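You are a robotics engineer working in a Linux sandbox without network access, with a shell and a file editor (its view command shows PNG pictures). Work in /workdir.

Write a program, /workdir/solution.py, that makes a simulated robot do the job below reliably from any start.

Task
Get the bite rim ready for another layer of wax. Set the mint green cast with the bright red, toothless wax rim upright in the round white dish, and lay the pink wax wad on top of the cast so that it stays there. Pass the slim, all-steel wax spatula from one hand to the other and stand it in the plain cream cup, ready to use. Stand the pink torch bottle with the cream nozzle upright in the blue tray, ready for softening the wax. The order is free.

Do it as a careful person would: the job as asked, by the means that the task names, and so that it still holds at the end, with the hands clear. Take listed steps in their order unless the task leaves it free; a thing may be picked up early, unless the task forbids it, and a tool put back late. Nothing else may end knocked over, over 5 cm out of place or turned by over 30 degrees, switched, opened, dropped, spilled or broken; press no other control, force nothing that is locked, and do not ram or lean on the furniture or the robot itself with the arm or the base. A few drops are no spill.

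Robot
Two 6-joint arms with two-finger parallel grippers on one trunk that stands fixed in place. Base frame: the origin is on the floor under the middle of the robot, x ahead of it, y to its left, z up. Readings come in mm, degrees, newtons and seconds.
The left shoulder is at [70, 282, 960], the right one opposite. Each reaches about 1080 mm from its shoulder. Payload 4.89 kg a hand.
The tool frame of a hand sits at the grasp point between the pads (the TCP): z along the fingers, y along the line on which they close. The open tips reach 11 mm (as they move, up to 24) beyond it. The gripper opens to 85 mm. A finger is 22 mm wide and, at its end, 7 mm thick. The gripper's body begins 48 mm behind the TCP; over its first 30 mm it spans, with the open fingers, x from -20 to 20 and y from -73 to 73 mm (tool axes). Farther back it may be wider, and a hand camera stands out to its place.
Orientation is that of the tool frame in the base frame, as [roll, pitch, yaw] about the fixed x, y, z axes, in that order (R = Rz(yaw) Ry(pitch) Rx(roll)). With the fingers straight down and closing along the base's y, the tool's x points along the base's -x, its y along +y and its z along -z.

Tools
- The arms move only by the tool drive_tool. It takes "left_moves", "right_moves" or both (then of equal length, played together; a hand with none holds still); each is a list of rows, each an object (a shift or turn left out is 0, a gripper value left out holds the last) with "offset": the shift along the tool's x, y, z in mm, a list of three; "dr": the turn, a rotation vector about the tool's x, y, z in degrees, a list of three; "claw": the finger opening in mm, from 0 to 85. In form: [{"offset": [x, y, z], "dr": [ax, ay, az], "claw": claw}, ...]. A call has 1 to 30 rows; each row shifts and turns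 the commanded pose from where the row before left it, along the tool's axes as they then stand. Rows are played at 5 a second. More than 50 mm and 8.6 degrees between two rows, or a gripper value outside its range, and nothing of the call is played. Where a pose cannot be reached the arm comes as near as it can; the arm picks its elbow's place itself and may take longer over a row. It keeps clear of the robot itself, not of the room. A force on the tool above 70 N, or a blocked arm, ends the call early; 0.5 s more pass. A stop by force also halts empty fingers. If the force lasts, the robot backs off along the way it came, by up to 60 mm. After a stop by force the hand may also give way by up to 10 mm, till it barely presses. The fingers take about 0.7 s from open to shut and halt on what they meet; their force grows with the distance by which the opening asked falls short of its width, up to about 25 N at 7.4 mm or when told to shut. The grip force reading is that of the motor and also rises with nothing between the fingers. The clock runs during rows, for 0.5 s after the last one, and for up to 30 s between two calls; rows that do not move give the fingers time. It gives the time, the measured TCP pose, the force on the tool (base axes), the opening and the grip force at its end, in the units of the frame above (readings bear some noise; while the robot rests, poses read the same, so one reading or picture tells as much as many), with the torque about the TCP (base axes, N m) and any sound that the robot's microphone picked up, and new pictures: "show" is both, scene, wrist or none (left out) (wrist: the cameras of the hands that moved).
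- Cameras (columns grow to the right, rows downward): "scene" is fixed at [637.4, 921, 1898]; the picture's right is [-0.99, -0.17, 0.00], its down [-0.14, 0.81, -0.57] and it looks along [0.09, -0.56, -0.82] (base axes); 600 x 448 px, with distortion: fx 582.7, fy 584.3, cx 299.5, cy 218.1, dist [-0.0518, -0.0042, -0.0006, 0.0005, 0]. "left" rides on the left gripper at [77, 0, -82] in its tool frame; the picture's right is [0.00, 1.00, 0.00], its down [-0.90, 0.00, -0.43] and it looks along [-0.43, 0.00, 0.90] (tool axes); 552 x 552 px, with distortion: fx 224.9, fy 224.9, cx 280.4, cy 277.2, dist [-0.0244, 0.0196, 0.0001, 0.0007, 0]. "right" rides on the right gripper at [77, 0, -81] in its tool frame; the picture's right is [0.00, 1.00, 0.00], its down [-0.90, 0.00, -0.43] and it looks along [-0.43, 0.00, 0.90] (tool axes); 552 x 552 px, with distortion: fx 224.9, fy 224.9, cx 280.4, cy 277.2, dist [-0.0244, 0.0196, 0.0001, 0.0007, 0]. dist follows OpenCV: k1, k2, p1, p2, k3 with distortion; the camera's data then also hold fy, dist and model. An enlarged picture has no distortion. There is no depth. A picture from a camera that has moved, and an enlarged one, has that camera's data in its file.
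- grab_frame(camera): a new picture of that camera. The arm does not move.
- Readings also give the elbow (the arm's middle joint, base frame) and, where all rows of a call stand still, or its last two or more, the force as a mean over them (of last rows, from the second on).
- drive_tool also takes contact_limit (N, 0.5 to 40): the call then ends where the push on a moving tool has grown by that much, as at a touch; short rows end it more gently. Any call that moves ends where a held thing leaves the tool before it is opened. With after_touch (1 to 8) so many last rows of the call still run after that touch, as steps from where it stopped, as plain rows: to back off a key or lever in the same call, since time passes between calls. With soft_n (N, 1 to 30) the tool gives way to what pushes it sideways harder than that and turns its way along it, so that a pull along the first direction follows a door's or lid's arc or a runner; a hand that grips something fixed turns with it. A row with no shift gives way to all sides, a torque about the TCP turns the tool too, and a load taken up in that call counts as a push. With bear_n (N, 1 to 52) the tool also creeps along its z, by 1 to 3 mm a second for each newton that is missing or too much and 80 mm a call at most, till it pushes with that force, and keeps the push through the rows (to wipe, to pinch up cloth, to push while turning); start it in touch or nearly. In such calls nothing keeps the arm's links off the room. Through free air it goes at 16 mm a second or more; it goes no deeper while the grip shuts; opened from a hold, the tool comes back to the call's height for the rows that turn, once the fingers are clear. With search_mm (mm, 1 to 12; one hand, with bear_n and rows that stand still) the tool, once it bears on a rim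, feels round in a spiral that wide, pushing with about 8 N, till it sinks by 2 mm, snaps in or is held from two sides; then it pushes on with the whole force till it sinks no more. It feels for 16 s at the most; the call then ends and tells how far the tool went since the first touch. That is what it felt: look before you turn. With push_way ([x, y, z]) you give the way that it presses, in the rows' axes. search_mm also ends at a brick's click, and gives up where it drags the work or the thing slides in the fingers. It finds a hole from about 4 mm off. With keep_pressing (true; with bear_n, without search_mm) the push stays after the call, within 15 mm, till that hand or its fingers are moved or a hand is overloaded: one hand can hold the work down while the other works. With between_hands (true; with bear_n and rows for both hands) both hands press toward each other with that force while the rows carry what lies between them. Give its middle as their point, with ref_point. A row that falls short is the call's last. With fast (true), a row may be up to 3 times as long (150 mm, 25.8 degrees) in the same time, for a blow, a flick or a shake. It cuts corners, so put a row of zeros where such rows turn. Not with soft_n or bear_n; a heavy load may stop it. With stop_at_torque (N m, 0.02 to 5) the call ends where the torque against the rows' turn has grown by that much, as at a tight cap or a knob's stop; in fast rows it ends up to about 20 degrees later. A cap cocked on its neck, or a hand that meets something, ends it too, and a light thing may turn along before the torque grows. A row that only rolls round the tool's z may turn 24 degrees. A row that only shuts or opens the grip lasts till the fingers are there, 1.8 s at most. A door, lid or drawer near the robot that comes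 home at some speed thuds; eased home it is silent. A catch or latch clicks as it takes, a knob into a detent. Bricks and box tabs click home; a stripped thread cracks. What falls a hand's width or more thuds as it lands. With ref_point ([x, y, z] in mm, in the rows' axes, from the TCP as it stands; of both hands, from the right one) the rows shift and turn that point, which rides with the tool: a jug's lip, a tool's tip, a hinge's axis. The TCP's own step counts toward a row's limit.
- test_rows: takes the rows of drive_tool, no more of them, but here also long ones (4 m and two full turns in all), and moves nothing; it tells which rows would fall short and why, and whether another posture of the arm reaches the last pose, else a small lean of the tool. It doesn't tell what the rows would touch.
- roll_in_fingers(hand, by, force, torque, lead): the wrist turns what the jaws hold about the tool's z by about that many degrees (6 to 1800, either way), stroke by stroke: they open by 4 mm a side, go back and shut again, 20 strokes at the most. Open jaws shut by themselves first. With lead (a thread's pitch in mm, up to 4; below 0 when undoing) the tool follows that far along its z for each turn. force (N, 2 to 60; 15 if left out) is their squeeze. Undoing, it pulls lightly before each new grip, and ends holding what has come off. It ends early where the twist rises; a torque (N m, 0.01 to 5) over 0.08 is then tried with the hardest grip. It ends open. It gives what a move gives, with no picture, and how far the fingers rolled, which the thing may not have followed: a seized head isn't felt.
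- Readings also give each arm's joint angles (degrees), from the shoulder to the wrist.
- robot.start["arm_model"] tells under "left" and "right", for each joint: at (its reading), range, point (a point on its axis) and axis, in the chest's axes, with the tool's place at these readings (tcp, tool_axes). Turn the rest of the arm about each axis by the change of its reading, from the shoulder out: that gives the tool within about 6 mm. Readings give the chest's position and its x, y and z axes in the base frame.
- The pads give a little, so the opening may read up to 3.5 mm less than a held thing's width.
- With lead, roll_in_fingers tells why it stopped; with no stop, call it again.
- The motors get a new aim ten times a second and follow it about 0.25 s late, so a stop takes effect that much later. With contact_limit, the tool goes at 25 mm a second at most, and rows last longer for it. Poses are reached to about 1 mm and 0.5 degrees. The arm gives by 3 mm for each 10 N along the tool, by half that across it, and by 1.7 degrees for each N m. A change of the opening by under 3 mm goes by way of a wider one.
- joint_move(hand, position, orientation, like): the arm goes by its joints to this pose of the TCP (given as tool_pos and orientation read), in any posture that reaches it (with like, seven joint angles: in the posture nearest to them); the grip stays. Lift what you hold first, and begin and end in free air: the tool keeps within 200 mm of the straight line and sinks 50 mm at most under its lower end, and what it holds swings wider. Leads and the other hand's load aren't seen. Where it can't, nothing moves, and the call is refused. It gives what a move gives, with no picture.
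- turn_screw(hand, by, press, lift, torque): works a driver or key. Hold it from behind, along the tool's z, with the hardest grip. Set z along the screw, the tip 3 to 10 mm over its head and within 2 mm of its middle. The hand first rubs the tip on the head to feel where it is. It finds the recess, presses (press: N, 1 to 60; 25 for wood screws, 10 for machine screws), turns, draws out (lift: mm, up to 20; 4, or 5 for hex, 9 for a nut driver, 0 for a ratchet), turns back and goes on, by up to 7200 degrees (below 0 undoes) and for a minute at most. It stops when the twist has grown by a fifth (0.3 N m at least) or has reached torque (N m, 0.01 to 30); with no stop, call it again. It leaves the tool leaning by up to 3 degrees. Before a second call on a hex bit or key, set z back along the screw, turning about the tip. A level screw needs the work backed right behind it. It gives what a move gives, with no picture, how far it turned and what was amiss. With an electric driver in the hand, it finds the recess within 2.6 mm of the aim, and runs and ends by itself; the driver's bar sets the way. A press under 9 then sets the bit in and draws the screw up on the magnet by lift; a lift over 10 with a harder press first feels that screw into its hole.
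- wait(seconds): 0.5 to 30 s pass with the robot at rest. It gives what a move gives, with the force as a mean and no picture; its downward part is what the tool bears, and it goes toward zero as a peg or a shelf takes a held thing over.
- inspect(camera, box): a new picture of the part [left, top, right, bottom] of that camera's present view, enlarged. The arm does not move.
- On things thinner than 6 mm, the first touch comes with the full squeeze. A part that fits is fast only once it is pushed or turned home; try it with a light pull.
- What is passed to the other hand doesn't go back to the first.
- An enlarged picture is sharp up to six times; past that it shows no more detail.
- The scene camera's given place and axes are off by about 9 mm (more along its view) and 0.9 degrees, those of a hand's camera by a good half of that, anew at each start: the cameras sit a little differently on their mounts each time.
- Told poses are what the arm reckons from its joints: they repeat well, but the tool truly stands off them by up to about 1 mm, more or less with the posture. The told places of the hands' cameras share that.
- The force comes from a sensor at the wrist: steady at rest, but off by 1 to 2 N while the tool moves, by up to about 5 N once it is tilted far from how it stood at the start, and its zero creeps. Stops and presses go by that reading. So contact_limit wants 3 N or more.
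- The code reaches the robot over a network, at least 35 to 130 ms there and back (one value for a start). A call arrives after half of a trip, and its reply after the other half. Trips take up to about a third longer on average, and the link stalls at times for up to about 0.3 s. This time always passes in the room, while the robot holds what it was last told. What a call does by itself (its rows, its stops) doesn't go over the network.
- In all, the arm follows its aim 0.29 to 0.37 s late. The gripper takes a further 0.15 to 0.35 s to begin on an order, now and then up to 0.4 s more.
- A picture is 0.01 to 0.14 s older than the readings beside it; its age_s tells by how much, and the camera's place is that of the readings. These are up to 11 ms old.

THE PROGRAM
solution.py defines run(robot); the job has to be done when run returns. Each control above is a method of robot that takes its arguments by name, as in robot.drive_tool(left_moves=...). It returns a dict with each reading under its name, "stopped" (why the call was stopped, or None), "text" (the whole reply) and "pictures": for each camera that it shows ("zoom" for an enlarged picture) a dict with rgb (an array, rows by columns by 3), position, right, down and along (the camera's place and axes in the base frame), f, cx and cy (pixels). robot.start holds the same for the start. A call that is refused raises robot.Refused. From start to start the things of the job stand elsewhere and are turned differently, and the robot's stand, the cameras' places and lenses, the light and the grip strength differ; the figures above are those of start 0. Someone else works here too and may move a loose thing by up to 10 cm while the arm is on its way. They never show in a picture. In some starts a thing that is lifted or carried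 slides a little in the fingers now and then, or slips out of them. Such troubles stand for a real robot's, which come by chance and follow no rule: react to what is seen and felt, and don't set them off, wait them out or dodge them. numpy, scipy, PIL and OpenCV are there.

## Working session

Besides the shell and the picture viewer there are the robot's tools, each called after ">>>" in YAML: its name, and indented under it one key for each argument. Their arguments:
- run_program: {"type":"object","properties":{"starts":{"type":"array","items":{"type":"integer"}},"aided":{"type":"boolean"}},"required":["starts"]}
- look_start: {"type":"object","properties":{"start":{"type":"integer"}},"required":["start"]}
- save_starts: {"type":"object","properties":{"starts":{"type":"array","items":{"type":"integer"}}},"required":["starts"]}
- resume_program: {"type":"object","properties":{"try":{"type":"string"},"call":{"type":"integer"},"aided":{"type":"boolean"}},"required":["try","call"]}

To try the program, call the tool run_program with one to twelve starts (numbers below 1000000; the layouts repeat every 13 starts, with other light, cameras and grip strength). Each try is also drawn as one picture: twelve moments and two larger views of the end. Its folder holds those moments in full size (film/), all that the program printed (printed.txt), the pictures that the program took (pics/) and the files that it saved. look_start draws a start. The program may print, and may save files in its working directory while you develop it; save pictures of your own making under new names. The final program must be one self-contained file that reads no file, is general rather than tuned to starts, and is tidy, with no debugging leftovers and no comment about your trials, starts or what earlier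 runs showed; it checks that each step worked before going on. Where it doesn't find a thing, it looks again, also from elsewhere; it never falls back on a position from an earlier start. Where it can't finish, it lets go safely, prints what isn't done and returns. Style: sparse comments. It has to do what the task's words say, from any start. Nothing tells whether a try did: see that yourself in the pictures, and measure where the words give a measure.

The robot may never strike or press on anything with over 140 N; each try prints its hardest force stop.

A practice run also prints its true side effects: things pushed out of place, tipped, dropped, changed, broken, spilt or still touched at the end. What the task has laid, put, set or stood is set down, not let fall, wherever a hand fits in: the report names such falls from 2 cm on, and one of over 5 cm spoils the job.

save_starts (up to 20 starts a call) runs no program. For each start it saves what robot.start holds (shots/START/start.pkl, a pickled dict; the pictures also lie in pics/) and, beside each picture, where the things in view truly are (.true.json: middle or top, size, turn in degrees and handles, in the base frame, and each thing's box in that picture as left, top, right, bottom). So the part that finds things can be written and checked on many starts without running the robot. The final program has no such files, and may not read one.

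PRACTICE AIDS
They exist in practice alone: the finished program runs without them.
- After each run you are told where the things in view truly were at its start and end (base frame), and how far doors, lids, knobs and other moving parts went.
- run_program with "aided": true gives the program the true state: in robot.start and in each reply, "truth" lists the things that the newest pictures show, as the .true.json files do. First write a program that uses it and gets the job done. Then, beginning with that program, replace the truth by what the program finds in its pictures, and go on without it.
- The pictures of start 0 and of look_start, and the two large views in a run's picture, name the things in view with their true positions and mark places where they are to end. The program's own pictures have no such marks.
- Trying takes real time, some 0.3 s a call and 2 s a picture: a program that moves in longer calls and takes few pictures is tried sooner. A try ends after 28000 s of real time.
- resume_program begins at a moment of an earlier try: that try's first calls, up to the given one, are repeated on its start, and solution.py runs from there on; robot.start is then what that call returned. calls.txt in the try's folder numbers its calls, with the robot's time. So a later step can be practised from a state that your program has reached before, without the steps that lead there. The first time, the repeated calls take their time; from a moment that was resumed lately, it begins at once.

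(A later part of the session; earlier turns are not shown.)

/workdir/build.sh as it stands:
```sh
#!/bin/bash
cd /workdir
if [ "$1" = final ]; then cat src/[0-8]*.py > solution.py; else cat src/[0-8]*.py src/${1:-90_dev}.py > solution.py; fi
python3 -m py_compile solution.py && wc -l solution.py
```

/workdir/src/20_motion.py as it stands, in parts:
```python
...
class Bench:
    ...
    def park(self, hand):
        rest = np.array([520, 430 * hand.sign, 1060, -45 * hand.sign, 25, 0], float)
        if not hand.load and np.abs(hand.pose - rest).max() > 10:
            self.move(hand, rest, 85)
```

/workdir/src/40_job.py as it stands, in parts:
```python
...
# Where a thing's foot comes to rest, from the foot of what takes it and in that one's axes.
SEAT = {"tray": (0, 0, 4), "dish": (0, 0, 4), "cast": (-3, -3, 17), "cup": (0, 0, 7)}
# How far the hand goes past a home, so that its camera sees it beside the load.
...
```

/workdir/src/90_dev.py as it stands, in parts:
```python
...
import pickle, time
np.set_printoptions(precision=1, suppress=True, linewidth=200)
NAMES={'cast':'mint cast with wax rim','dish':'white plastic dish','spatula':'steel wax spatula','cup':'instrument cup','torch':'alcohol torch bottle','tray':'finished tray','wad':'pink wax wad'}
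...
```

>>> run_program:
  starts: [0,1,2,3]
  aided: true

```text
start 0: the program ran to its end; ended at 170 s after 140 calls; force stops 0; side effects: none; picture: runs/009_start0/film.png
truly, at the start (base frame, mm): mint cast with wax rim middle [892.0, 110.0, 766.0], turned 91.0 degrees; white plastic dish middle [738.0, -51.0, 758.0], turned 146.0 degrees; steel wax spatula middle [934.0, -54.0, 754.0], turned -98.0 degrees; instrument cup middle [932.0, 310.0, 798.0], turned -179.0 degrees; alcohol torch bottle middle [770.0, -180.0, 807.0], turned -90.0 degrees; finished tray top [778.0, 438.0, 754.0], turned -95.0 degrees; pink wax wad middle [626.0, -101.0, 760.0], turned -95.0 degrees; torch head middle [770.0, -181.0, 828.0], turned -90.0 degrees
truly, at the end (base frame, mm): mint cast with wax rim middle [738.0, -50.0, 769.0], turned 89.0 degrees; white plastic dish middle [738.0, -51.0, 758.0], turned 146.0 degrees; steel wax spatula middle [910.0, 309.0, 833.0], turned 3.0 degrees; instrument cup middle [932.0, 310.0, 798.0], turned -179.0 degrees; alcohol torch bottle middle [776.0, 440.0, 811.0], turned -89.0 degrees; finished tray top [778.0, 438.0, 754.0], turned -95.0 degrees; pink wax wad middle [732.0, -50.0, 779.0], turned -87.0 degrees; torch head middle [776.0, 439.0, 832.0], turned -89.0 degrees; blue job tray middle [778.0, 438.0, 765.0], turned -95.0 degrees
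truly, parts that move: tooth case lid turns from 0 (shut) to 150 (open) degrees: -0 at the start, -0 to -0 on the way, -0 at the end; tooth case lid turns from 0 (shut) to 150 (open) degrees: -0 at the start, -0 to -0 on the way, -0 at the end; tooth case lid turns from 0 (shut) to 150 (open) degrees: -0 at the start, -0 to -0 on the way, -0 at the end; tooth case lid turns from 0 (shut) to 150 (open) degrees: -0 at the start, -0 to -0 on the way, -0 at the end; tooth case lid turns from 0 (shut) to 150 (open) degrees: -0 at the start, -0 to -0 on the way, -0 at the end; tooth case lid turns from 0 (shut) to 150 (open) degrees: -0 at the start, -0 to -0 on the way, -0 at the end; tooth case lid turns from 0 (shut) to 150 (open) degrees: -0 at the start, -0 to -0 on the way, -0 at the end; lighter button slides from 0 (shut) to 4 (open) mm: -0 at the start, -0 to -0 on the way, -0 at the end
179.7] F [ 1.7  0.8 -1. ] open 40.3 0.1 
 NOTE around spatula {'centre': [778.0, -88.0, 825.0], 'yaw': -90.0, 'tilt': 40, 'foot_top_z': [770.0, 880.0]} tcp [778.2 -50.2 856.9   0.2   0.2 -50.2]
  #115 t142.2 left n2 [778.3 -50.2 857. ] [-129.9    0.1 -179.7] F [ 1.4  0.5 -1.4] open 6.5 23.7 
  #116 t143.7 right n2 [ 777.7 -116.2  833.2] [-179.8   60.   -90.2] F [-2.2  0.6 -2.6] open 32.0 0.0 
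  #117 t145.4 right n5 [ 777.7 -168.   863.2] [-179.7   60.   -90.2] F [-2.3  0.9 -3. ] open 32.0 0.1 
 NOTE passed spatula {'centre': [778.0, -88.0, 826.0], 'yaw': -90.0, 'tilt': 40, 'foot_top_z': [770.0, 881.0]} tcp [778.2 -50.4 857.    0.2   0.2 -50.2]
  #119 t148.7 right n11 [ 521.2 -429.8 1061.5] [ 180.    24.7 -135. ] F [-0.3 -0.1 -0.8] open 85.3 0.0 
  #120 t152.8 left n16 [903.6 310.  992.6] [-180.    14.9 -179.9] F [ 0.2 -1.  -0.1] open 6.0 23.9 
      truth steel wax spatula [778. -88. 826.] -> [916. 310. 944.] 0.0 90
 NOTE carried spatula {'centre': [916.0, 310.0, 944.0], 'yaw': 0.0, 'tilt': 90, 'foot_top_z': [863.0, 1025.0]} tcp [903.6 310.  992.6   0.1  14.9   0. ]
 LOCATE cup [ 932.  310.  750. -179.]
  #124 t154.2 left n2 [903.6 309.9 992.6] [-180.    14.9  179.6] F [-0.3 -0.6 -0.2] open 6.0 23.7 
  #125 t159.0 left n14 [902.8 309.6 894.6] [ 179.9   15.3 -179.9] F [-0.2 -0.1  0.2] open 6.0 23.6 
      truth steel wax spatula [916. 310. 944.] -> [915. 310. 847.] 0.0 90
  #126 t161.4 left n11 [903.  310.2 882.2] [-180.    14.8 -179.9] F [-0.7 -0.2  1. ] open 6.0 23.5 stopped in row 9 (left hand): the force on the tool changed by as much as was asked; the commanded pose now li
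      truth steel wax spatula [915. 310. 847.] -> [915. 310. 834.] 0.0 90
spatula touch True [ 0.2  0.2 -2.3  0.1 -0.2 -0. ]
 NOTE down cup {'centre': [932.0, 310.0, 798.0], 'yaw': -179.0, 'tilt': 0, 'foot_top_z': [750.0, 845.0]} tcp [903.  310.2 882.2   0.1  14.8  -0. ]
  #128 t162.9 left n2 [903.  310.2 882.1] [-179.9   14.8 -179.9] F [-0.8 -0.5  0.3] open 30.7 0.1 
      truth steel wax spatula [915. 310. 834.] -> [910. 309. 833.] 3.0 91
  #129 t164.6 left n5 [893.6 309.9 916. ] [-179.9   14.8 -179.9] F [-0.3 -0.6 -0.1] open 30.7 0.1 
  #130 t166.5 left n3 [879.5 310.3 969.1] [-179.9   15.  -179.9] F [-0.2  0.  -0.5] open 84.8 0.1 
 NOTE released spatula {'centre': [910.0, 309.0, 833.0], 'yaw': 3.0, 'tilt': 91, 'foot_top_z': [753.0, 913.0]} tcp [879.5 310.3 969.1   0.1  15.   -0.1]
  #132 t169.3 left n10 [ 519.6  429.4 1060.1] [179.7  25.1 135. ] F [ 0.4  0.  -0.2] open 84.8 0.1

start 1: the program ran to its end; ended at 170 s after 141 calls; force stops 0; side effects: none; picture: runs/009_start1/film.png
truly, at the start (base frame, mm): mint cast with wax rim middle [842.0, 174.0, 766.0], turned -19.0 degrees; white plastic dish middle [678.0, 60.0, 758.0], turned -166.0 degrees; steel wax spatula middle [875.0, -119.0, 754.0], turned -85.0 degrees; instrument cup middle [833.0, 371.0, 798.0], turned 156.0 degrees; alcohol torch bottle middle [720.0, -180.0, 807.0], turned -90.0 degrees; finished tray top [628.0, 303.0, 754.0], turned 68.0 degrees; pink wax wad middle [616.0, -71.0, 760.0], turned 60.0 degrees; torch head middle [720.0, -181.0, 828.0], turned -90.0 degrees; blue job tray middle [628.0, 303.0, 765.0], turned 68.0 degrees
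truly, at the end (base frame, mm): mint cast with wax rim middle [678.0, 61.0, 769.0], turned -20.0 degrees; white plastic dish middle [678.0, 60.0, 758.0], turned -166.0 degrees; steel wax spatula middle [811.0, 370.0, 832.0], turned 2.0 degrees; instrument cup middle [833.0, 371.0, 798.0], turned 156.0 degrees; alcohol torch bottle middle [628.0, 303.0, 811.0], turned -90.0 degrees; finished tray top [628.0, 303.0, 754.0], turned 68.0 degrees; pink wax wad middle [678.0, 67.0, 779.0], turned -7.0 degrees; torch head middle [628.0, 302.0, 832.0], turned -90.0 degrees; blue job tray middle [628.0, 303.0, 765.0], turned 68.0 degrees
truly, parts that move: tooth case lid turns from 0 (shut) to 150 (open) degrees: -0 at the start, -0 to -0 on the way, -0 at the end; tooth case lid turns from 0 (shut) to 150 (open) degrees: -0 at the start, -0 to -0 on the way, -0 at the end; tooth case lid turns from 0 (shut) to 150 (open) degrees: -0 at the start, -0 to -0 on the way, -0 at the end; tooth case lid turns from 0 (shut) to 150 (open) degrees: -0 at the start, -0 to -0 on the way, -0 at the end; tooth case lid turns from 0 (shut) to 150 (open) degrees: -0 at the start, -0 to -0 on the way, -0 at the end; tooth case lid turns from 0 (shut) to 150 (open) degrees: -0 at the start, -0 to -0 on the way, -0 at the end; tooth case lid turns from 0 (shut) to 150 (open) degrees: -0 at the start, -0 to -0 on the way, -0 at the end
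-129.8    0.  -180. ] F [-2.3  3.1 -4.7] open 40.4 0.1 
 NOTE around spatula {'centre': [715.0, -82.0, 825.0], 'yaw': -90.0, 'tilt': 40, 'foot_top_z': [769.0, 880.0]} tcp [715.1 -44.9 857.   -0.   -0.  -50.2]
  #116 t142.2 left n2 [715.1 -44.8 856.9] [-129.9    0.  -180. ] F [-1.8  3.5 -3.6] open 6.4 41.2 
  #117 t143.7 right n2 [ 715.3 -109.1  830.4] [180.   39.8 -90.3] F [0.3 0.5 0.3] open 32.0 0.0 
  #118 t145.5 right n5 [ 715.3 -147.7  876.6] [180.   39.8 -90.4] F [ 0.2 -0.1  0.2] open 32.0 0.1 
 NOTE passed spatula {'centre': [715.0, -83.0, 825.0], 'yaw': -90.0, 'tilt': 40, 'foot_top_z': [770.0, 881.0]} tcp [715.  -45.  856.9  -0.   -0.  -50.2]
  #120 t148.9 right n13 [ 520.6 -430.  1059.9] [-180.    25.1 -134.8] F [ 1.1  0.3 -0.7] open 85.2 0.0 
  #121 t153.1 left n17 [803.4 371.3 993. ] [-180.    14.9 -180. ] F [-0.8 -0.3 -0.6] open 6.4 40.4 
      truth steel wax spatula [715. -83. 825.] -> [816. 372. 945.] 0.0 90
 NOTE carried spatula {'centre': [816.0, 372.0, 945.0], 'yaw': 0.0, 'tilt': 90, 'foot_top_z': [864.0, 1026.0]} tcp [803.4 371.3 993.   -0.   14.9   0. ]
 LOCATE cup [833. 371. 750. 156.]
  #125 t154.4 left n2 [804.5 371.2 991.9] [ 180.    15.4 -180. ] F [-0.8  0.  -0.8] open 6.4 41.2 
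  #126 t159.2 left n14 [802.8 371.1 894.5] [-180.    14.8  180. ] F [-1.   0.2 -0.5] open 6.4 40.4 
      truth steel wax spatula [817. 371. 944.] -> [815. 371. 846.] 0.0 90
  #127 t161.7 left n11 [804.1 371.1 881.9] [-180.    14.9  180. ] F [-0.4  0.   0.3] open 6.4 40.5 stopped in row 10 (left hand): the force on the tool changed by as much as was asked; the commanded pose now l
      truth steel wax spatula [815. 371. 846.] -> [817. 371. 834.] 0.0 90
spatula touch True [ 0.3  0.1 -2.6 -0.  -0.1  0. ]
 NOTE down cup {'centre': [833.0, 371.0, 798.0], 'yaw': 156.0, 'tilt': 0, 'foot_top_z': [750.0, 845.0]} tcp [804.1 371.1 881.9  -0.   14.9   0. ]
  #129 t163.5 left n2 [804.1 371.  881.9] [-180.    14.9  180. ] F [-0.7  0.  -0.6] open 32.0 0.0 
      truth steel wax spatula [817. 371. 834.] -> [811. 370. 832.] 2.0 91
  #130 t165.2 left n5 [794.9 371.3 915.3] [-180.    14.9  180. ] F [ 0.2 -0.4 -0.6] open 32.0 0.1 
  #131 t167.1 left n3 [780.2 370.7 968.8] [ 180.    15.2 -180. ] F [-1.1 -0.7 -0.6] open 85.2 0.1 
 NOTE released spatula {'centre': [811.0, 370.0, 832.0], 'yaw': 2.0, 'tilt': 91, 'foot_top_z': [753.0, 912.0]} tcp [780.2 370.7 968.8  -0.   15.2   0. ]
  #133 t169.5 left n8 [ 520.8  430.  1060.8] [180.   25.1 134.9] F [-1.1  1.3 -2.3] open 85.2 0.0

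start 2: the program ran to its end; ended at 182 s after 140 calls; force stops 0; side effects: none; picture: runs/009_start2/film.png
truly, at the start (base frame, mm): mint cast with wax rim middle [839.0, 86.0, 766.0], turned -23.0 degrees; white plastic dish middle [690.0, -2.0, 758.0], turned -46.0 degrees; steel wax spatula middle [869.0, -74.0, 754.0], turned -75.0 degrees; instrument cup middle [892.0, 296.0, 798.0], turned 14.0 degrees; alcohol torch bottle middle [720.0, -180.0, 807.0], turned -90.0 degrees; finished tray top [646.0, 330.0, 754.0], turned 77.0 degrees; pink wax wad middle [557.0, 37.0, 760.0], turned 132.0 degrees; torch head middle [720.0, -181.0, 828.0], turned -90.0 degrees; blue job tray middle [646.0, 330.0, 765.0], turned 77.0 degrees; white note middle [991.0, -138.0, 1012.0], turned -90.0 degrees
truly, at the end (base frame, mm): mint cast with wax rim middle [689.0, -1.0, 769.0], turned -20.0 degrees; white plastic dish middle [689.0, -2.0, 758.0], turned -46.0 degrees; steel wax spatula middle [871.0, 296.0, 832.0], turned -1.0 degrees; instrument cup middle [892.0, 296.0, 798.0], turned 14.0 degrees; alcohol torch bottle middle [646.0, 331.0, 811.0], turned -90.0 degrees; finished tray top [646.0, 330.0, 754.0], turned 77.0 degrees; pink wax wad middle [692.0, 4.0, 778.0], turned 165.0 degrees; torch head middle [646.0, 330.0, 832.0], turned -90.0 degrees; blue job tray middle [646.0, 330.0, 765.0], turned 77.0 degrees
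truly, parts that move: tooth case lid turns from 0 (shut) to 150 (open) degrees: -0 at the start, -0 to -0 on the way, -0 at the end; tooth case lid turns from 0 (shut) to 150 (open) degrees: -0 at the start, -0 to -0 on the way, -0 at the end; tooth case lid turns from 0 (shut) to 150 (open) degrees: -0 at the start, -0 to -0 on the way, -0 at the end; tooth case lid turns from 0 (shut) to 150 (open) degrees: -0 at the start, -0 to -0 on the way, -0 at the end; tooth case lid turns from 0 (shut) to 150 (open) degrees: -0 at the start, -0 to -0 on the way, -0 at the end; tooth case lid turns from 0 (shut) to 150 (open) degrees: -0 at the start, -0 to -0 on the way, -0 at the end; lighter button slides from 0 (shut) to 4 (open) mm: -0 at the start, -0 to -0 on the way, -0 at the end; tooth case lid turns from 0 (shut) to 150 (open) degrees: -0 at the start, -0 to -0 on the way, -0 at the end
   179.9] F [-0.6 -0.1  0.6] open 40.1 0.1 
 NOTE around spatula {'centre': [715.0, -46.0, 825.0], 'yaw': -90.0, 'tilt': 40, 'foot_top_z': [769.0, 880.0]} tcp [714.7  -7.9 857.1  -0.1  -0.  -49.9]
  #115 t151.6 left n2 [714.7  -7.9 857.1] [-130.1    0.   179.9] F [-0.2 -0.2  0.3] open 6.5 39.2 
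  #116 t153.5 right n2 [715.  -73.3 830. ] [-179.9   39.9  -89.9] F [-1.8  0.2  1. ] open 31.9 0.1 
  #117 t155.3 right n5 [ 715.  -112.   876.2] [-179.8   40.   -89.9] F [-1.7  0.4  0.9] open 31.9 0.0 
 NOTE passed spatula {'centre': [715.0, -46.0, 825.0], 'yaw': -90.0, 'tilt': 40, 'foot_top_z': [769.0, 880.0]} tcp [714.7  -8.  857.   -0.1  -0.  -49.9]
  #119 t159.0 right n13 [ 519.6 -428.7 1059.9] [ 179.9   25.2 -135. ] F [-0.7 -0.2  0.1] open 85.2 0.1 
  #120 t163.1 left n15 [861.1 297.4 991.5] [-179.7   14.9 -179.7] F [-0.5 -0.2  0.6] open 6.5 38.8 
      truth steel wax spatula [715. -46. 825.] -> [874. 298. 943.] -1.0 89
 NOTE carried spatula {'centre': [874.0, 298.0, 943.0], 'yaw': -1.0, 'tilt': 89, 'foot_top_z': [862.0, 1024.0]} tcp [861.1 297.4 991.5   0.2  14.9  -0.3]
 LOCATE cup [892. 296. 750.  14.]
  #124 t164.8 left n2 [863.2 296.3 992.4] [ 179.7   15.2 -179.8] F [-0.1  0.2  0.2] open 6.5 38.7 
  #125 t169.7 left n14 [862.8 295.3 893.7] [-179.9   15.   179.9] F [-0.3 -0.3  0.7] open 6.5 38.4 
      truth steel wax spatula [876. 297. 944.] -> [876. 295. 845.] 0.0 90
  #126 t172.2 left n10 [862.5 296.1 882.2] [-179.9   15.1  179.9] F [ 0.  -0.4  1.4] open 6.5 38.5 stopped in row 9 (left hand): the force on the tool changed by as much as was asked; the commanded pose now li
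      truth steel wax spatula [876. 295. 845.] -> [875. 296. 834.] 0.0 90
spatula touch True [-0.3  0.1 -2.3 -0.1  0.1 -0.1]
 NOTE down cup {'centre': [892.0, 296.0, 798.0], 'yaw': 14.0, 'tilt': 0, 'foot_top_z': [750.0, 845.0]} tcp [862.5 296.1 882.2  -0.1  15.1  -0.1]
  #128 t174.1 left n2 [862.5 296.1 882.4] [-179.8   14.8  180. ] F [-0.2 -0.5  0.6] open 31.9 0.0 
      truth steel wax spatula [875. 296. 834.] -> [871. 296. 832.] -1.0 90
  #129 t175.9 left n5 [853.5 296.3 915.8] [-179.8   14.8  180. ] F [-0.2  0.  -0.1] open 31.9 0.1 
  #130 t178.0 left n3 [839.3 296.3 969. ] [-179.8   15.  -180. ] F [-0.2  0.2  0.1] open 85.2 0.0 
 NOTE released spatula {'centre': [871.0, 296.0, 832.0], 'yaw': -1.0, 'tilt': 90, 'foot_top_z': [753.0, 912.0]} tcp [839.3 296.3 969.   -0.1  15.   -0.2]
  #132 t180.8 left n9 [ 520.9  430.2 1061.4] [-179.8   25.1  135.1] F [-0.4  0.4  0.1] open 85.2 0.1

start 3: the program ran to its end; ended at 185 s after 153 calls; force stops 0; side effects: none; picture: runs/009_start3/film.png
truly, at the start (base frame, mm): mint cast with wax rim middle [827.0, 171.0, 766.0], turned 20.0 degrees; white plastic dish middle [518.0, 51.0, 758.0], turned -7.0 degrees; steel wax spatula middle [800.0, -53.0, 754.0], turned -79.0 degrees; instrument cup middle [795.0, 423.0, 798.0], turned -172.0 degrees; alcohol torch bottle middle [670.0, -130.0, 807.0], turned -90.0 degrees; finished tray top [577.0, 403.0, 754.0], turned -51.0 degrees; pink wax wad middle [722.0, 34.0, 760.0], turned 113.0 degrees; torch head middle [670.0, -131.0, 828.0], turned -90.0 degrees; blue job tray middle [577.0, 403.0, 765.0], turned -51.0 degrees; white note middle [941.0, -87.0, 1012.0], turned -90.0 degrees; yellow note middle [942.0, 318.0, 1027.0], turned -90.0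 degrees; cream note middle [935.0, 122.0, 1012.0], turned -90.0 degrees
truly, at the end (base frame, mm): mint cast with wax rim middle [518.0, 50.0, 769.0], turned 20.0 degrees; white plastic dish middle [518.0, 50.0, 758.0], turned -7.0 degrees; steel wax spatula middle [774.0, 421.0, 832.0], turned 1.0 degrees; instrument cup middle [795.0, 423.0, 798.0], turned -172.0 degrees; alcohol torch bottle middle [576.0, 402.0, 811.0], turned -90.0 degrees; finished tray top [577.0, 403.0, 754.0], turned -51.0 degrees; pink wax wad middle [515.0, 55.0, 779.0], turned 30.0 degrees; torch head middle [576.0, 401.0, 832.0], turned -90.0 degrees; blue job tray middle [577.0, 403.0, 765.0], turned -51.0 degrees; yellow note middle [942.0, 318.0, 1027.0], turned -90.0 degrees
truly, parts that move: tooth case lid turns from 0 (shut) to 150 (open) degrees: -0 at the start, -0 to -0 on the way, -0 at the end; tooth case lid turns from 0 (shut) to 150 (open) degrees: -0 at the start, -0 to -0 on the way, -0 at the end; tooth case lid turns from 0 (shut) to 150 (open) degrees: -0 at the start, -0 to -0 on the way, -0 at the end; tooth case lid turns from 0 (shut) to 150 (open) degrees: -0 at the start, -0 to -0 on the way, -0 at the end; tooth case lid turns from 0 (shut) to 150 (open) degrees: -0 at the start, -0 to -0 on the way, -0 at the end; tooth case lid turns from 0 (shut) to 150 (open) degrees: -0 at the start, -0 to -0 on the way, -0 at the end
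130.    -0.1  179.9] F [-0.7  0.  -1.6] open 40.1 0.1 
 NOTE around spatula {'centre': [664.0, -35.0, 826.0], 'yaw': -90.0, 'tilt': 40, 'foot_top_z': [770.0, 881.0]} tcp [664.5   3.2 856.6   0.   -0.2 -50. ]
  #128 t156.5 left n2 [664.6   3.3 856.7] [-129.9   -0.1  179.9] F [ 0.5 -0.7 -1.5] open 6.5 33.1 
  #129 t158.0 right n2 [664.1 -61.9 831.1] [-179.8   40.   -89.8] F [3.2 1.1 0.7] open 32.0 0.2 
  #130 t159.7 right n5 [ 664.3 -100.8  876.6] [-179.8   40.   -89.8] F [2.4 1.7 0. ] open 32.0 0.1 
 NOTE passed spatula {'centre': [664.0, -34.0, 825.0], 'yaw': -90.0, 'tilt': 40, 'foot_top_z': [770.0, 881.0]} tcp [664.5   3.2 856.5   0.   -0.2 -50. ]
  #132 t163.2 right n13 [ 520.3 -429.4 1060.4] [ 179.7   25.1 -135.2] F [0.9 1.6 1.9] open 85.3 0.0 
  #133 t167.7 left n18 [763.8 423.1 993.4] [-180.    15.3 -179.9] F [ 0.   0.9 -0.7] open 6.5 33.5 
      truth steel wax spatula [664. -34. 825.] -> [776. 422. 945.] 0.0 90
 NOTE carried spatula {'centre': [776.0, 422.0, 945.0], 'yaw': 0.0, 'tilt': 90, 'foot_top_z': [864.0, 1026.0]} tcp [763.8 423.1 993.4   0.1  15.3   0. ]
 LOCATE cup [ 795.  423.  750. -172.]
  #137 t169.2 left n2 [765.5 422.7 992.8] [ 179.7   14.9 -180. ] F [ 0.1  0.2 -1. ] open 6.5 33.7 
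  #138 t174.0 left n14 [765.7 422.7 894. ] [-179.8   14.8 -179.9] F [-0.1  1.  -0.3] open 6.5 33.7 
      truth steel wax spatula [778. 422. 944.] -> [778. 422. 845.] -1.0 90
  #139 t176.3 left n10 [766.  422.9 882.3] [-179.7   15.2 -179.9] F [0.  1.2 0.2] open 6.5 33.7 stopped in row 8 (left hand): the force on the tool changed by as much as was asked; the commanded pose now li
      truth steel wax spatula [778. 422. 845.] -> [778. 422. 834.] -1.0 89
spatula touch True [ 0.2 -0.1 -2.2  0.   0.2 -0.3]
 NOTE down cup {'centre': [795.0, 423.0, 798.0], 'yaw': -172.0, 'tilt': 0, 'foot_top_z': [750.0, 845.0]} tcp [766.  422.9 882.3   0.   15.2  -0.3]
  #141 t178.2 left n2 [766.  422.8 882.3] [-179.7   15.3 -179.9] F [-0.3  0.9 -0.5] open 32.0 0.2 
      truth steel wax spatula [778. 422. 834.] -> [774. 421. 832.] 1.0 90
  #142 t179.9 left n5 [757.4 422.9 915.9] [-179.7   15.3 -179.9] F [ 0.   1.  -0.3] open 32.0 0.0 
  #143 t181.9 left n3 [742.7 423.4 968.4] [ 179.8   15.  -180. ] F [ 0.6  0.6 -0.6] open 84.7 0.0 
 NOTE released spatula {'centre': [774.0, 421.0, 832.0], 'yaw': 1.0, 'tilt': 90, 'foot_top_z': [753.0, 912.0]} tcp [742.7 423.4 968.4   0.1  15.    0.2]
  #145 t184.4 left n8 [ 519.8  430.  1059.4] [180.   25.5 134.9] F [ 0.2  0.2 -1.4] open 84.7 0.0
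```

```bash
cd /workdir; for i in 0 1 2 3; do echo "--- $i"; grep -B4 "^TROUBLE" runs/009_start$i/printed.txt | cut -c1-190; grep "touch\|^CAL\|^bench\|NOTE released\|NOTE carried\|NOTE lifted" runs/009_start$i/printed.txt | grep -v spatula| sed "s/'//g; s/foot_top_z/z/; s/\.0\b//g" | cut -c1-150; done
```

```text
--- 0
bench [858.  48.] [850.  50.]
CAL right [1.88, -4.87, 10.41, 0.24, 0.39, -0.96] 184 23.8
CAL left [-0.17, -1.81, 6.98, -0.4, 0.11, -0.27] 237 22.1
 NOTE lifted torch {centre: [770, -180, 827], yaw: -90, tilt: 0, z: [770, 884]} tcp [ 765.8 -177.8  841.5  -29.9   50.     0.1]
 NOTE carried torch {centre: [787, 433, 859], yaw: -88, tilt: 3, z: [800, 917]} tcp [783.1 434.7 873.1 -29.8  50.    0.1]
torch touch True [-0.1 -0.3  0.7  0.2  0.   0.1]
 NOTE released torch {centre: [776, 440, 811], yaw: -89, tilt: 0, z: [754, 868]} tcp [714.3 474.5 884.2 -30.3  49.9  -0.1]
 NOTE lifted cast {centre: [893, 110, 785], yaw: 91, tilt: 1, z: [769, 801]} tcp [892.8 109.5 799.4   1.    0.   -0.4]
 NOTE carried cast {centre: [768, -50, 799], yaw: 90, tilt: 1, z: [784, 815]} tcp [768.1 -51.  814.1   0.2  -0.2   0. ]
cast touch True [ 0.2  0.   1.9 -0.4  0.3  0.1]
 NOTE released cast {centre: [738, -50, 769], yaw: 89, tilt: 0, z: [754, 785]} tcp [738.2 -51.2 874.3   0.2   0.3   0.1]
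 NOTE lifted wad {centre: [625, -102, 781], yaw: -90, tilt: 1, z: [770, 791]} tcp [ 626.2 -100.7  800.7   -5.     0.3    0.1]
 NOTE carried wad {centre: [784, -56, 815], yaw: -85, tilt: 1, z: [804, 825]} tcp [784.8 -55.1 834.9  -0.4   0.5   0. ]
wad touch True [-0.3  0.4  7.7  0.1  0.1  0. ]
 NOTE released wad {centre: [732, -50, 779], yaw: -87, tilt: 5, z: [767, 791]} tcp [734.1 -52.8 900.5  -0.9   0.5   0.1]
--- 1
bench [795.  54.] [800.  50.]
CAL right [-5.82, -0.22, 7.35, -0.08, 0.03, -0.32] 228 23.2
CAL left [3.38, 1.03, -2.95, -0.03, 0.06, -0.11] 232 21.9
 NOTE lifted torch {centre: [721, -180, 827], yaw: -90, tilt: 0, z: [770, 884]} tcp [ 716.2 -177.9  841.2  -30.    49.9    0. ]
 NOTE carried torch {centre: [636, 298, 855], yaw: -90, tilt: 0, z: [798, 912]} tcp [631.9 299.8 869.8 -30.   50.1   0. ]
torch touch True [-0.3  0.3 -0.2 -0.   0.2  0.1]
 NOTE released torch {centre: [628, 303, 811], yaw: -90, tilt: 0, z: [754, 868]} tcp [564.2 339.1 883.5 -30.   49.7  -0.2]
 NOTE lifted cast {centre: [842, 175, 785], yaw: -19, tilt: 1, z: [769, 801]} tcp [842.1 174.1 799.8 -18.9   0.2  -0.3]
 NOTE carried cast {centre: [706, 50, 801], yaw: -20, tilt: 0, z: [785, 816]} tcp [706.1  49.4 815.6 -20.   -0.1   0.2]
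cast touch True [ 0.1  0.1  1.3  0.  -0.1  0.2]
 NOTE released cast {centre: [678, 61, 769], yaw: -20, tilt: 0, z: [754, 785]} tcp [677.3  60.5 874.7 -20.    0.1   0.2]
 NOTE lifted wad {centre: [616, -72, 780], yaw: 62, tilt: 2, z: [769, 791]} tcp [616.1 -71.8 801.  -30.   -0.2  -0.4]
 NOTE carried wad {centre: [659, 17, 815], yaw: -18, tilt: 2, z: [805, 826]} tcp [ 659.3   16.9  836.3 -109.8   -0.4    0. ]
wad touch True [ 0.2  0.4  7.2  0.2 -0.2  0. ]
 NOTE released wad {centre: [678, 67, 779], yaw: -7, tilt: 4, z: [767, 790]} tcp [ 676.2   64.7  899.5 -109.8   -0.     0.2]
--- 2
bench [795.  51.] [800.  50.]
CAL right [-3.81, -1.49, 6.26, -0.15, 0.03, -0.21] 181 21.8
CAL left [-3.59, 3.3, 2.74, 0.29, 0.29, -0.13] 242 23.2
 NOTE lifted torch {centre: [720, -180, 827], yaw: -90, tilt: 0, z: [770, 884]} tcp [ 715.9 -178.2  840.7  -30.    50.2   -0.3]
 NOTE carried torch {centre: [653, 325, 858], yaw: -90, tilt: 0, z: [801, 915]} tcp [648.4 327.3 872.3 -30.   50.2  -0.3]
torch touch True [-0.2  0.6 -0.5  0.1  0.1  0. ]
 NOTE released torch {centre: [646, 331, 811], yaw: -90, tilt: 0, z: [754, 868]} tcp [581.9 366.9 881.8 -29.9  50.3   0. ]
 NOTE lifted cast {centre: [839, 87, 785], yaw: -23, tilt: 0, z: [770, 801]} tcp [839.3  86.  800.  -22.8   0.2  -0.1]
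 NOTE carried cast {centre: [717, -12, 801], yaw: -20, tilt: 0, z: [785, 817]} tcp [717.4 -12.4 815.9 -20.2   0.2  -0.2]
cast touch True [ 0.3  0.1  1.2  0.1  0.1 -0.1]
 NOTE released cast {centre: [690, -1, 769], yaw: -20, tilt: 0, z: [754, 785]} tcp [689.9  -1.9 874.4 -19.9   0.3  -0.1]
 NOTE lifted wad {centre: [557, 38, 780], yaw: 136, tilt: 1, z: [770, 791]} tcp [556.6  37.1 800.4  42.4  -0.1  -0.3]
 NOTE carried wad {centre: [706, 49, 815], yaw: 163, tilt: 0, z: [805, 826]} tcp [705.7  48.5 835.5  69.7  -0.3   0.1]
wad touch True [ 0.1 -0.2  6.9  0.2 -0.1  0.1]
 NOTE released wad {centre: [692, 4, 778], yaw: 165, tilt: 2, z: [767, 789]} tcp [688.4   2.2 898.9  69.9   0.4   0.1]
--- 3
  #71 t91.6 left n5 [721.7  34.3 819. ] [ 179.9    0.2 -157.1] F [ 0.1  1.  -0.7] open 50.0 0.0 
      truth pink wax wad [722.  34. 760.] -> [662. 106. 760.] 109.0 0
 LOCATE wad [662. 106. 750. 199.]
wad: the wad is not where it was last seen
TROUBLE
bench [744. 102.] [750. 100.]
CAL right [-0.11, -1.92, 6.13, -0.2, -0.56, -0.94] 237 22.1
CAL left [-0.41, 3.24, 0.17, -0.32, 0.46, -0.09] 277 25.1
 NOTE lifted torch {centre: [670, -130, 827], yaw: -90, tilt: 0, z: [770, 884]} tcp [ 667.2 -127.4  842.   -40.2   50.     0.3]
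 NOTE carried torch {centre: [584, 396, 855], yaw: -90, tilt: 0, z: [798, 912]} tcp [581.2 398.8 870.6 -40.2  50.    0.4]
torch touch True [ 0.3 -0.   0.8 -0.2 -0.1 -0.1]
 NOTE released torch {centre: [576, 402, 811], yaw: -90, tilt: 0, z: [754, 868]} tcp [520.2 449.6 884.5 -39.7  50.   -0.1]
 NOTE lifted cast {centre: [827, 171, 786], yaw: 20, tilt: 0, z: [770, 801]} tcp [825.  170.4 801.8  19.9  10.   -0.1]
 NOTE carried cast {centre: [547, 61, 801], yaw: 21, tilt: 0, z: [786, 817]} tcp [545.3  60.  817.9  20.4   9.8   0.1]
cast touch True [ 0.2 -0.1  1.1 -0.1  0.2 -0.2]
 NOTE released cast {centre: [519, 51, 769], yaw: 20, tilt: 0, z: [754, 785]} tcp [501.2  45.  874.8  19.9  10.2  -0.2]
 NOTE lifted wad {centre: [662, 106, 780], yaw: 111, tilt: 1, z: [769, 790]} tcp [661.7 106.  800.8  19.3  -0.2  -0.3]
 NOTE carried wad {centre: [531, 5, 815], yaw: 22, tilt: 1, z: [805, 826]} tcp [531.    6.  836.  -69.9  -0.2   0.1]
wad touch True [0.5 0.  7.2 0.1 0.  0.1]
 NOTE released wad {centre: [515, 55, 779], yaw: 30, tilt: 6, z: [766, 791]} tcp [515.6  51.9 899.5 -69.9  -0.4  -0.2]
```

View /workdir/runs/009_start1/film.png

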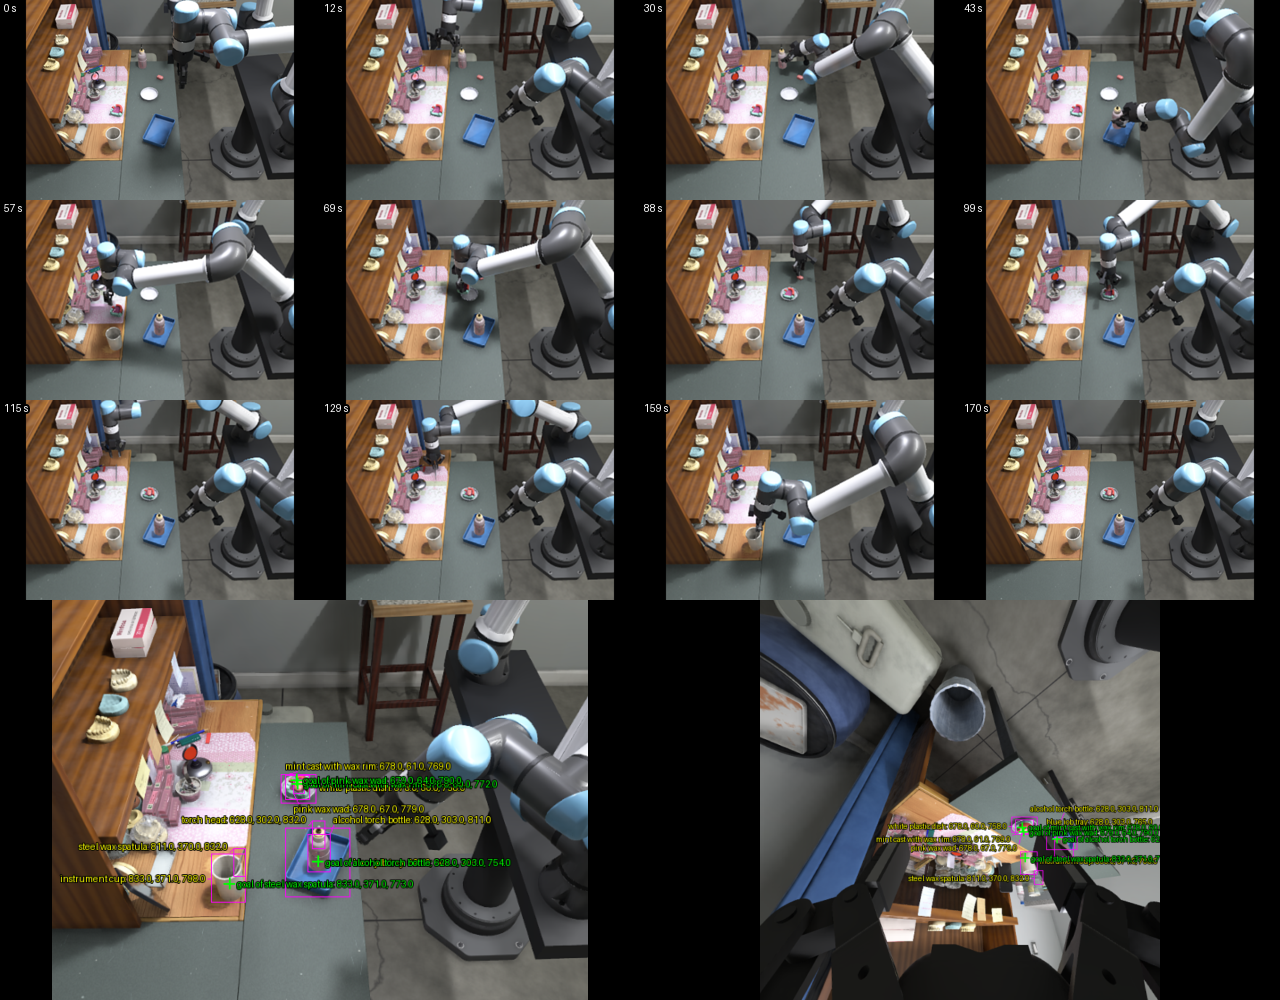

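```bash
cd /workdir; sed -i 's/rest = np.array(\[520, 430 \* hand.sign, 1060, -45 \* hand.sign, 25, 0\], float)/rest = np.array([540, 400 * hand.sign, 1070, -50 * hand.sign, 38, 0], float)/' src/20_motion.py; sed -i 's/"cup": (0, 0, 7)}/"cup": (0, 0, 5)}/' src/40_job.py
python3 - <<'E'
s=open('/workdir/src/90_dev.py').read()
s=s.replace("np.set_printoptions","import builtins\n_f=open('dev.txt','w')\ndef print(*a): builtins.print(*a,file=_f,flush=True)\nnp.set_printoptions",1)
open('/workdir/src/90_dev.py','w').write(s)
E
./build.sh; ls -la runs/009_start1/ | head -20; du -sh runs; df -h /workdir | tail -1
```

```text
1052 solution.py
total 25940
drwxr-xr-x  4 agent agent     4096 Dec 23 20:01 .
drwxr-xr-x 25 agent agent     4096 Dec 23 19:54 ..
-rw-r--r--  1 agent agent     2849 Jan  1  1970 calls.txt
drwxr-xr-x  2 agent agent     4096 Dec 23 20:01 film
-rw-r--r--  1 agent agent  1480184 Jan  1  1970 film.png
-rw-r--r--  1 agent agent 24988474 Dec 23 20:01 log.pkl
drwxr-xr-x  2 agent agent     4096 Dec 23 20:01 pics
-rw-r--r--  1 agent agent    14026 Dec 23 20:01 printed.txt
-rw-r--r--  1 agent agent    52458 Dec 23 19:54 solution.py
564M	runs
/dev/vda        252G  2.0G   80G   3% /
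```

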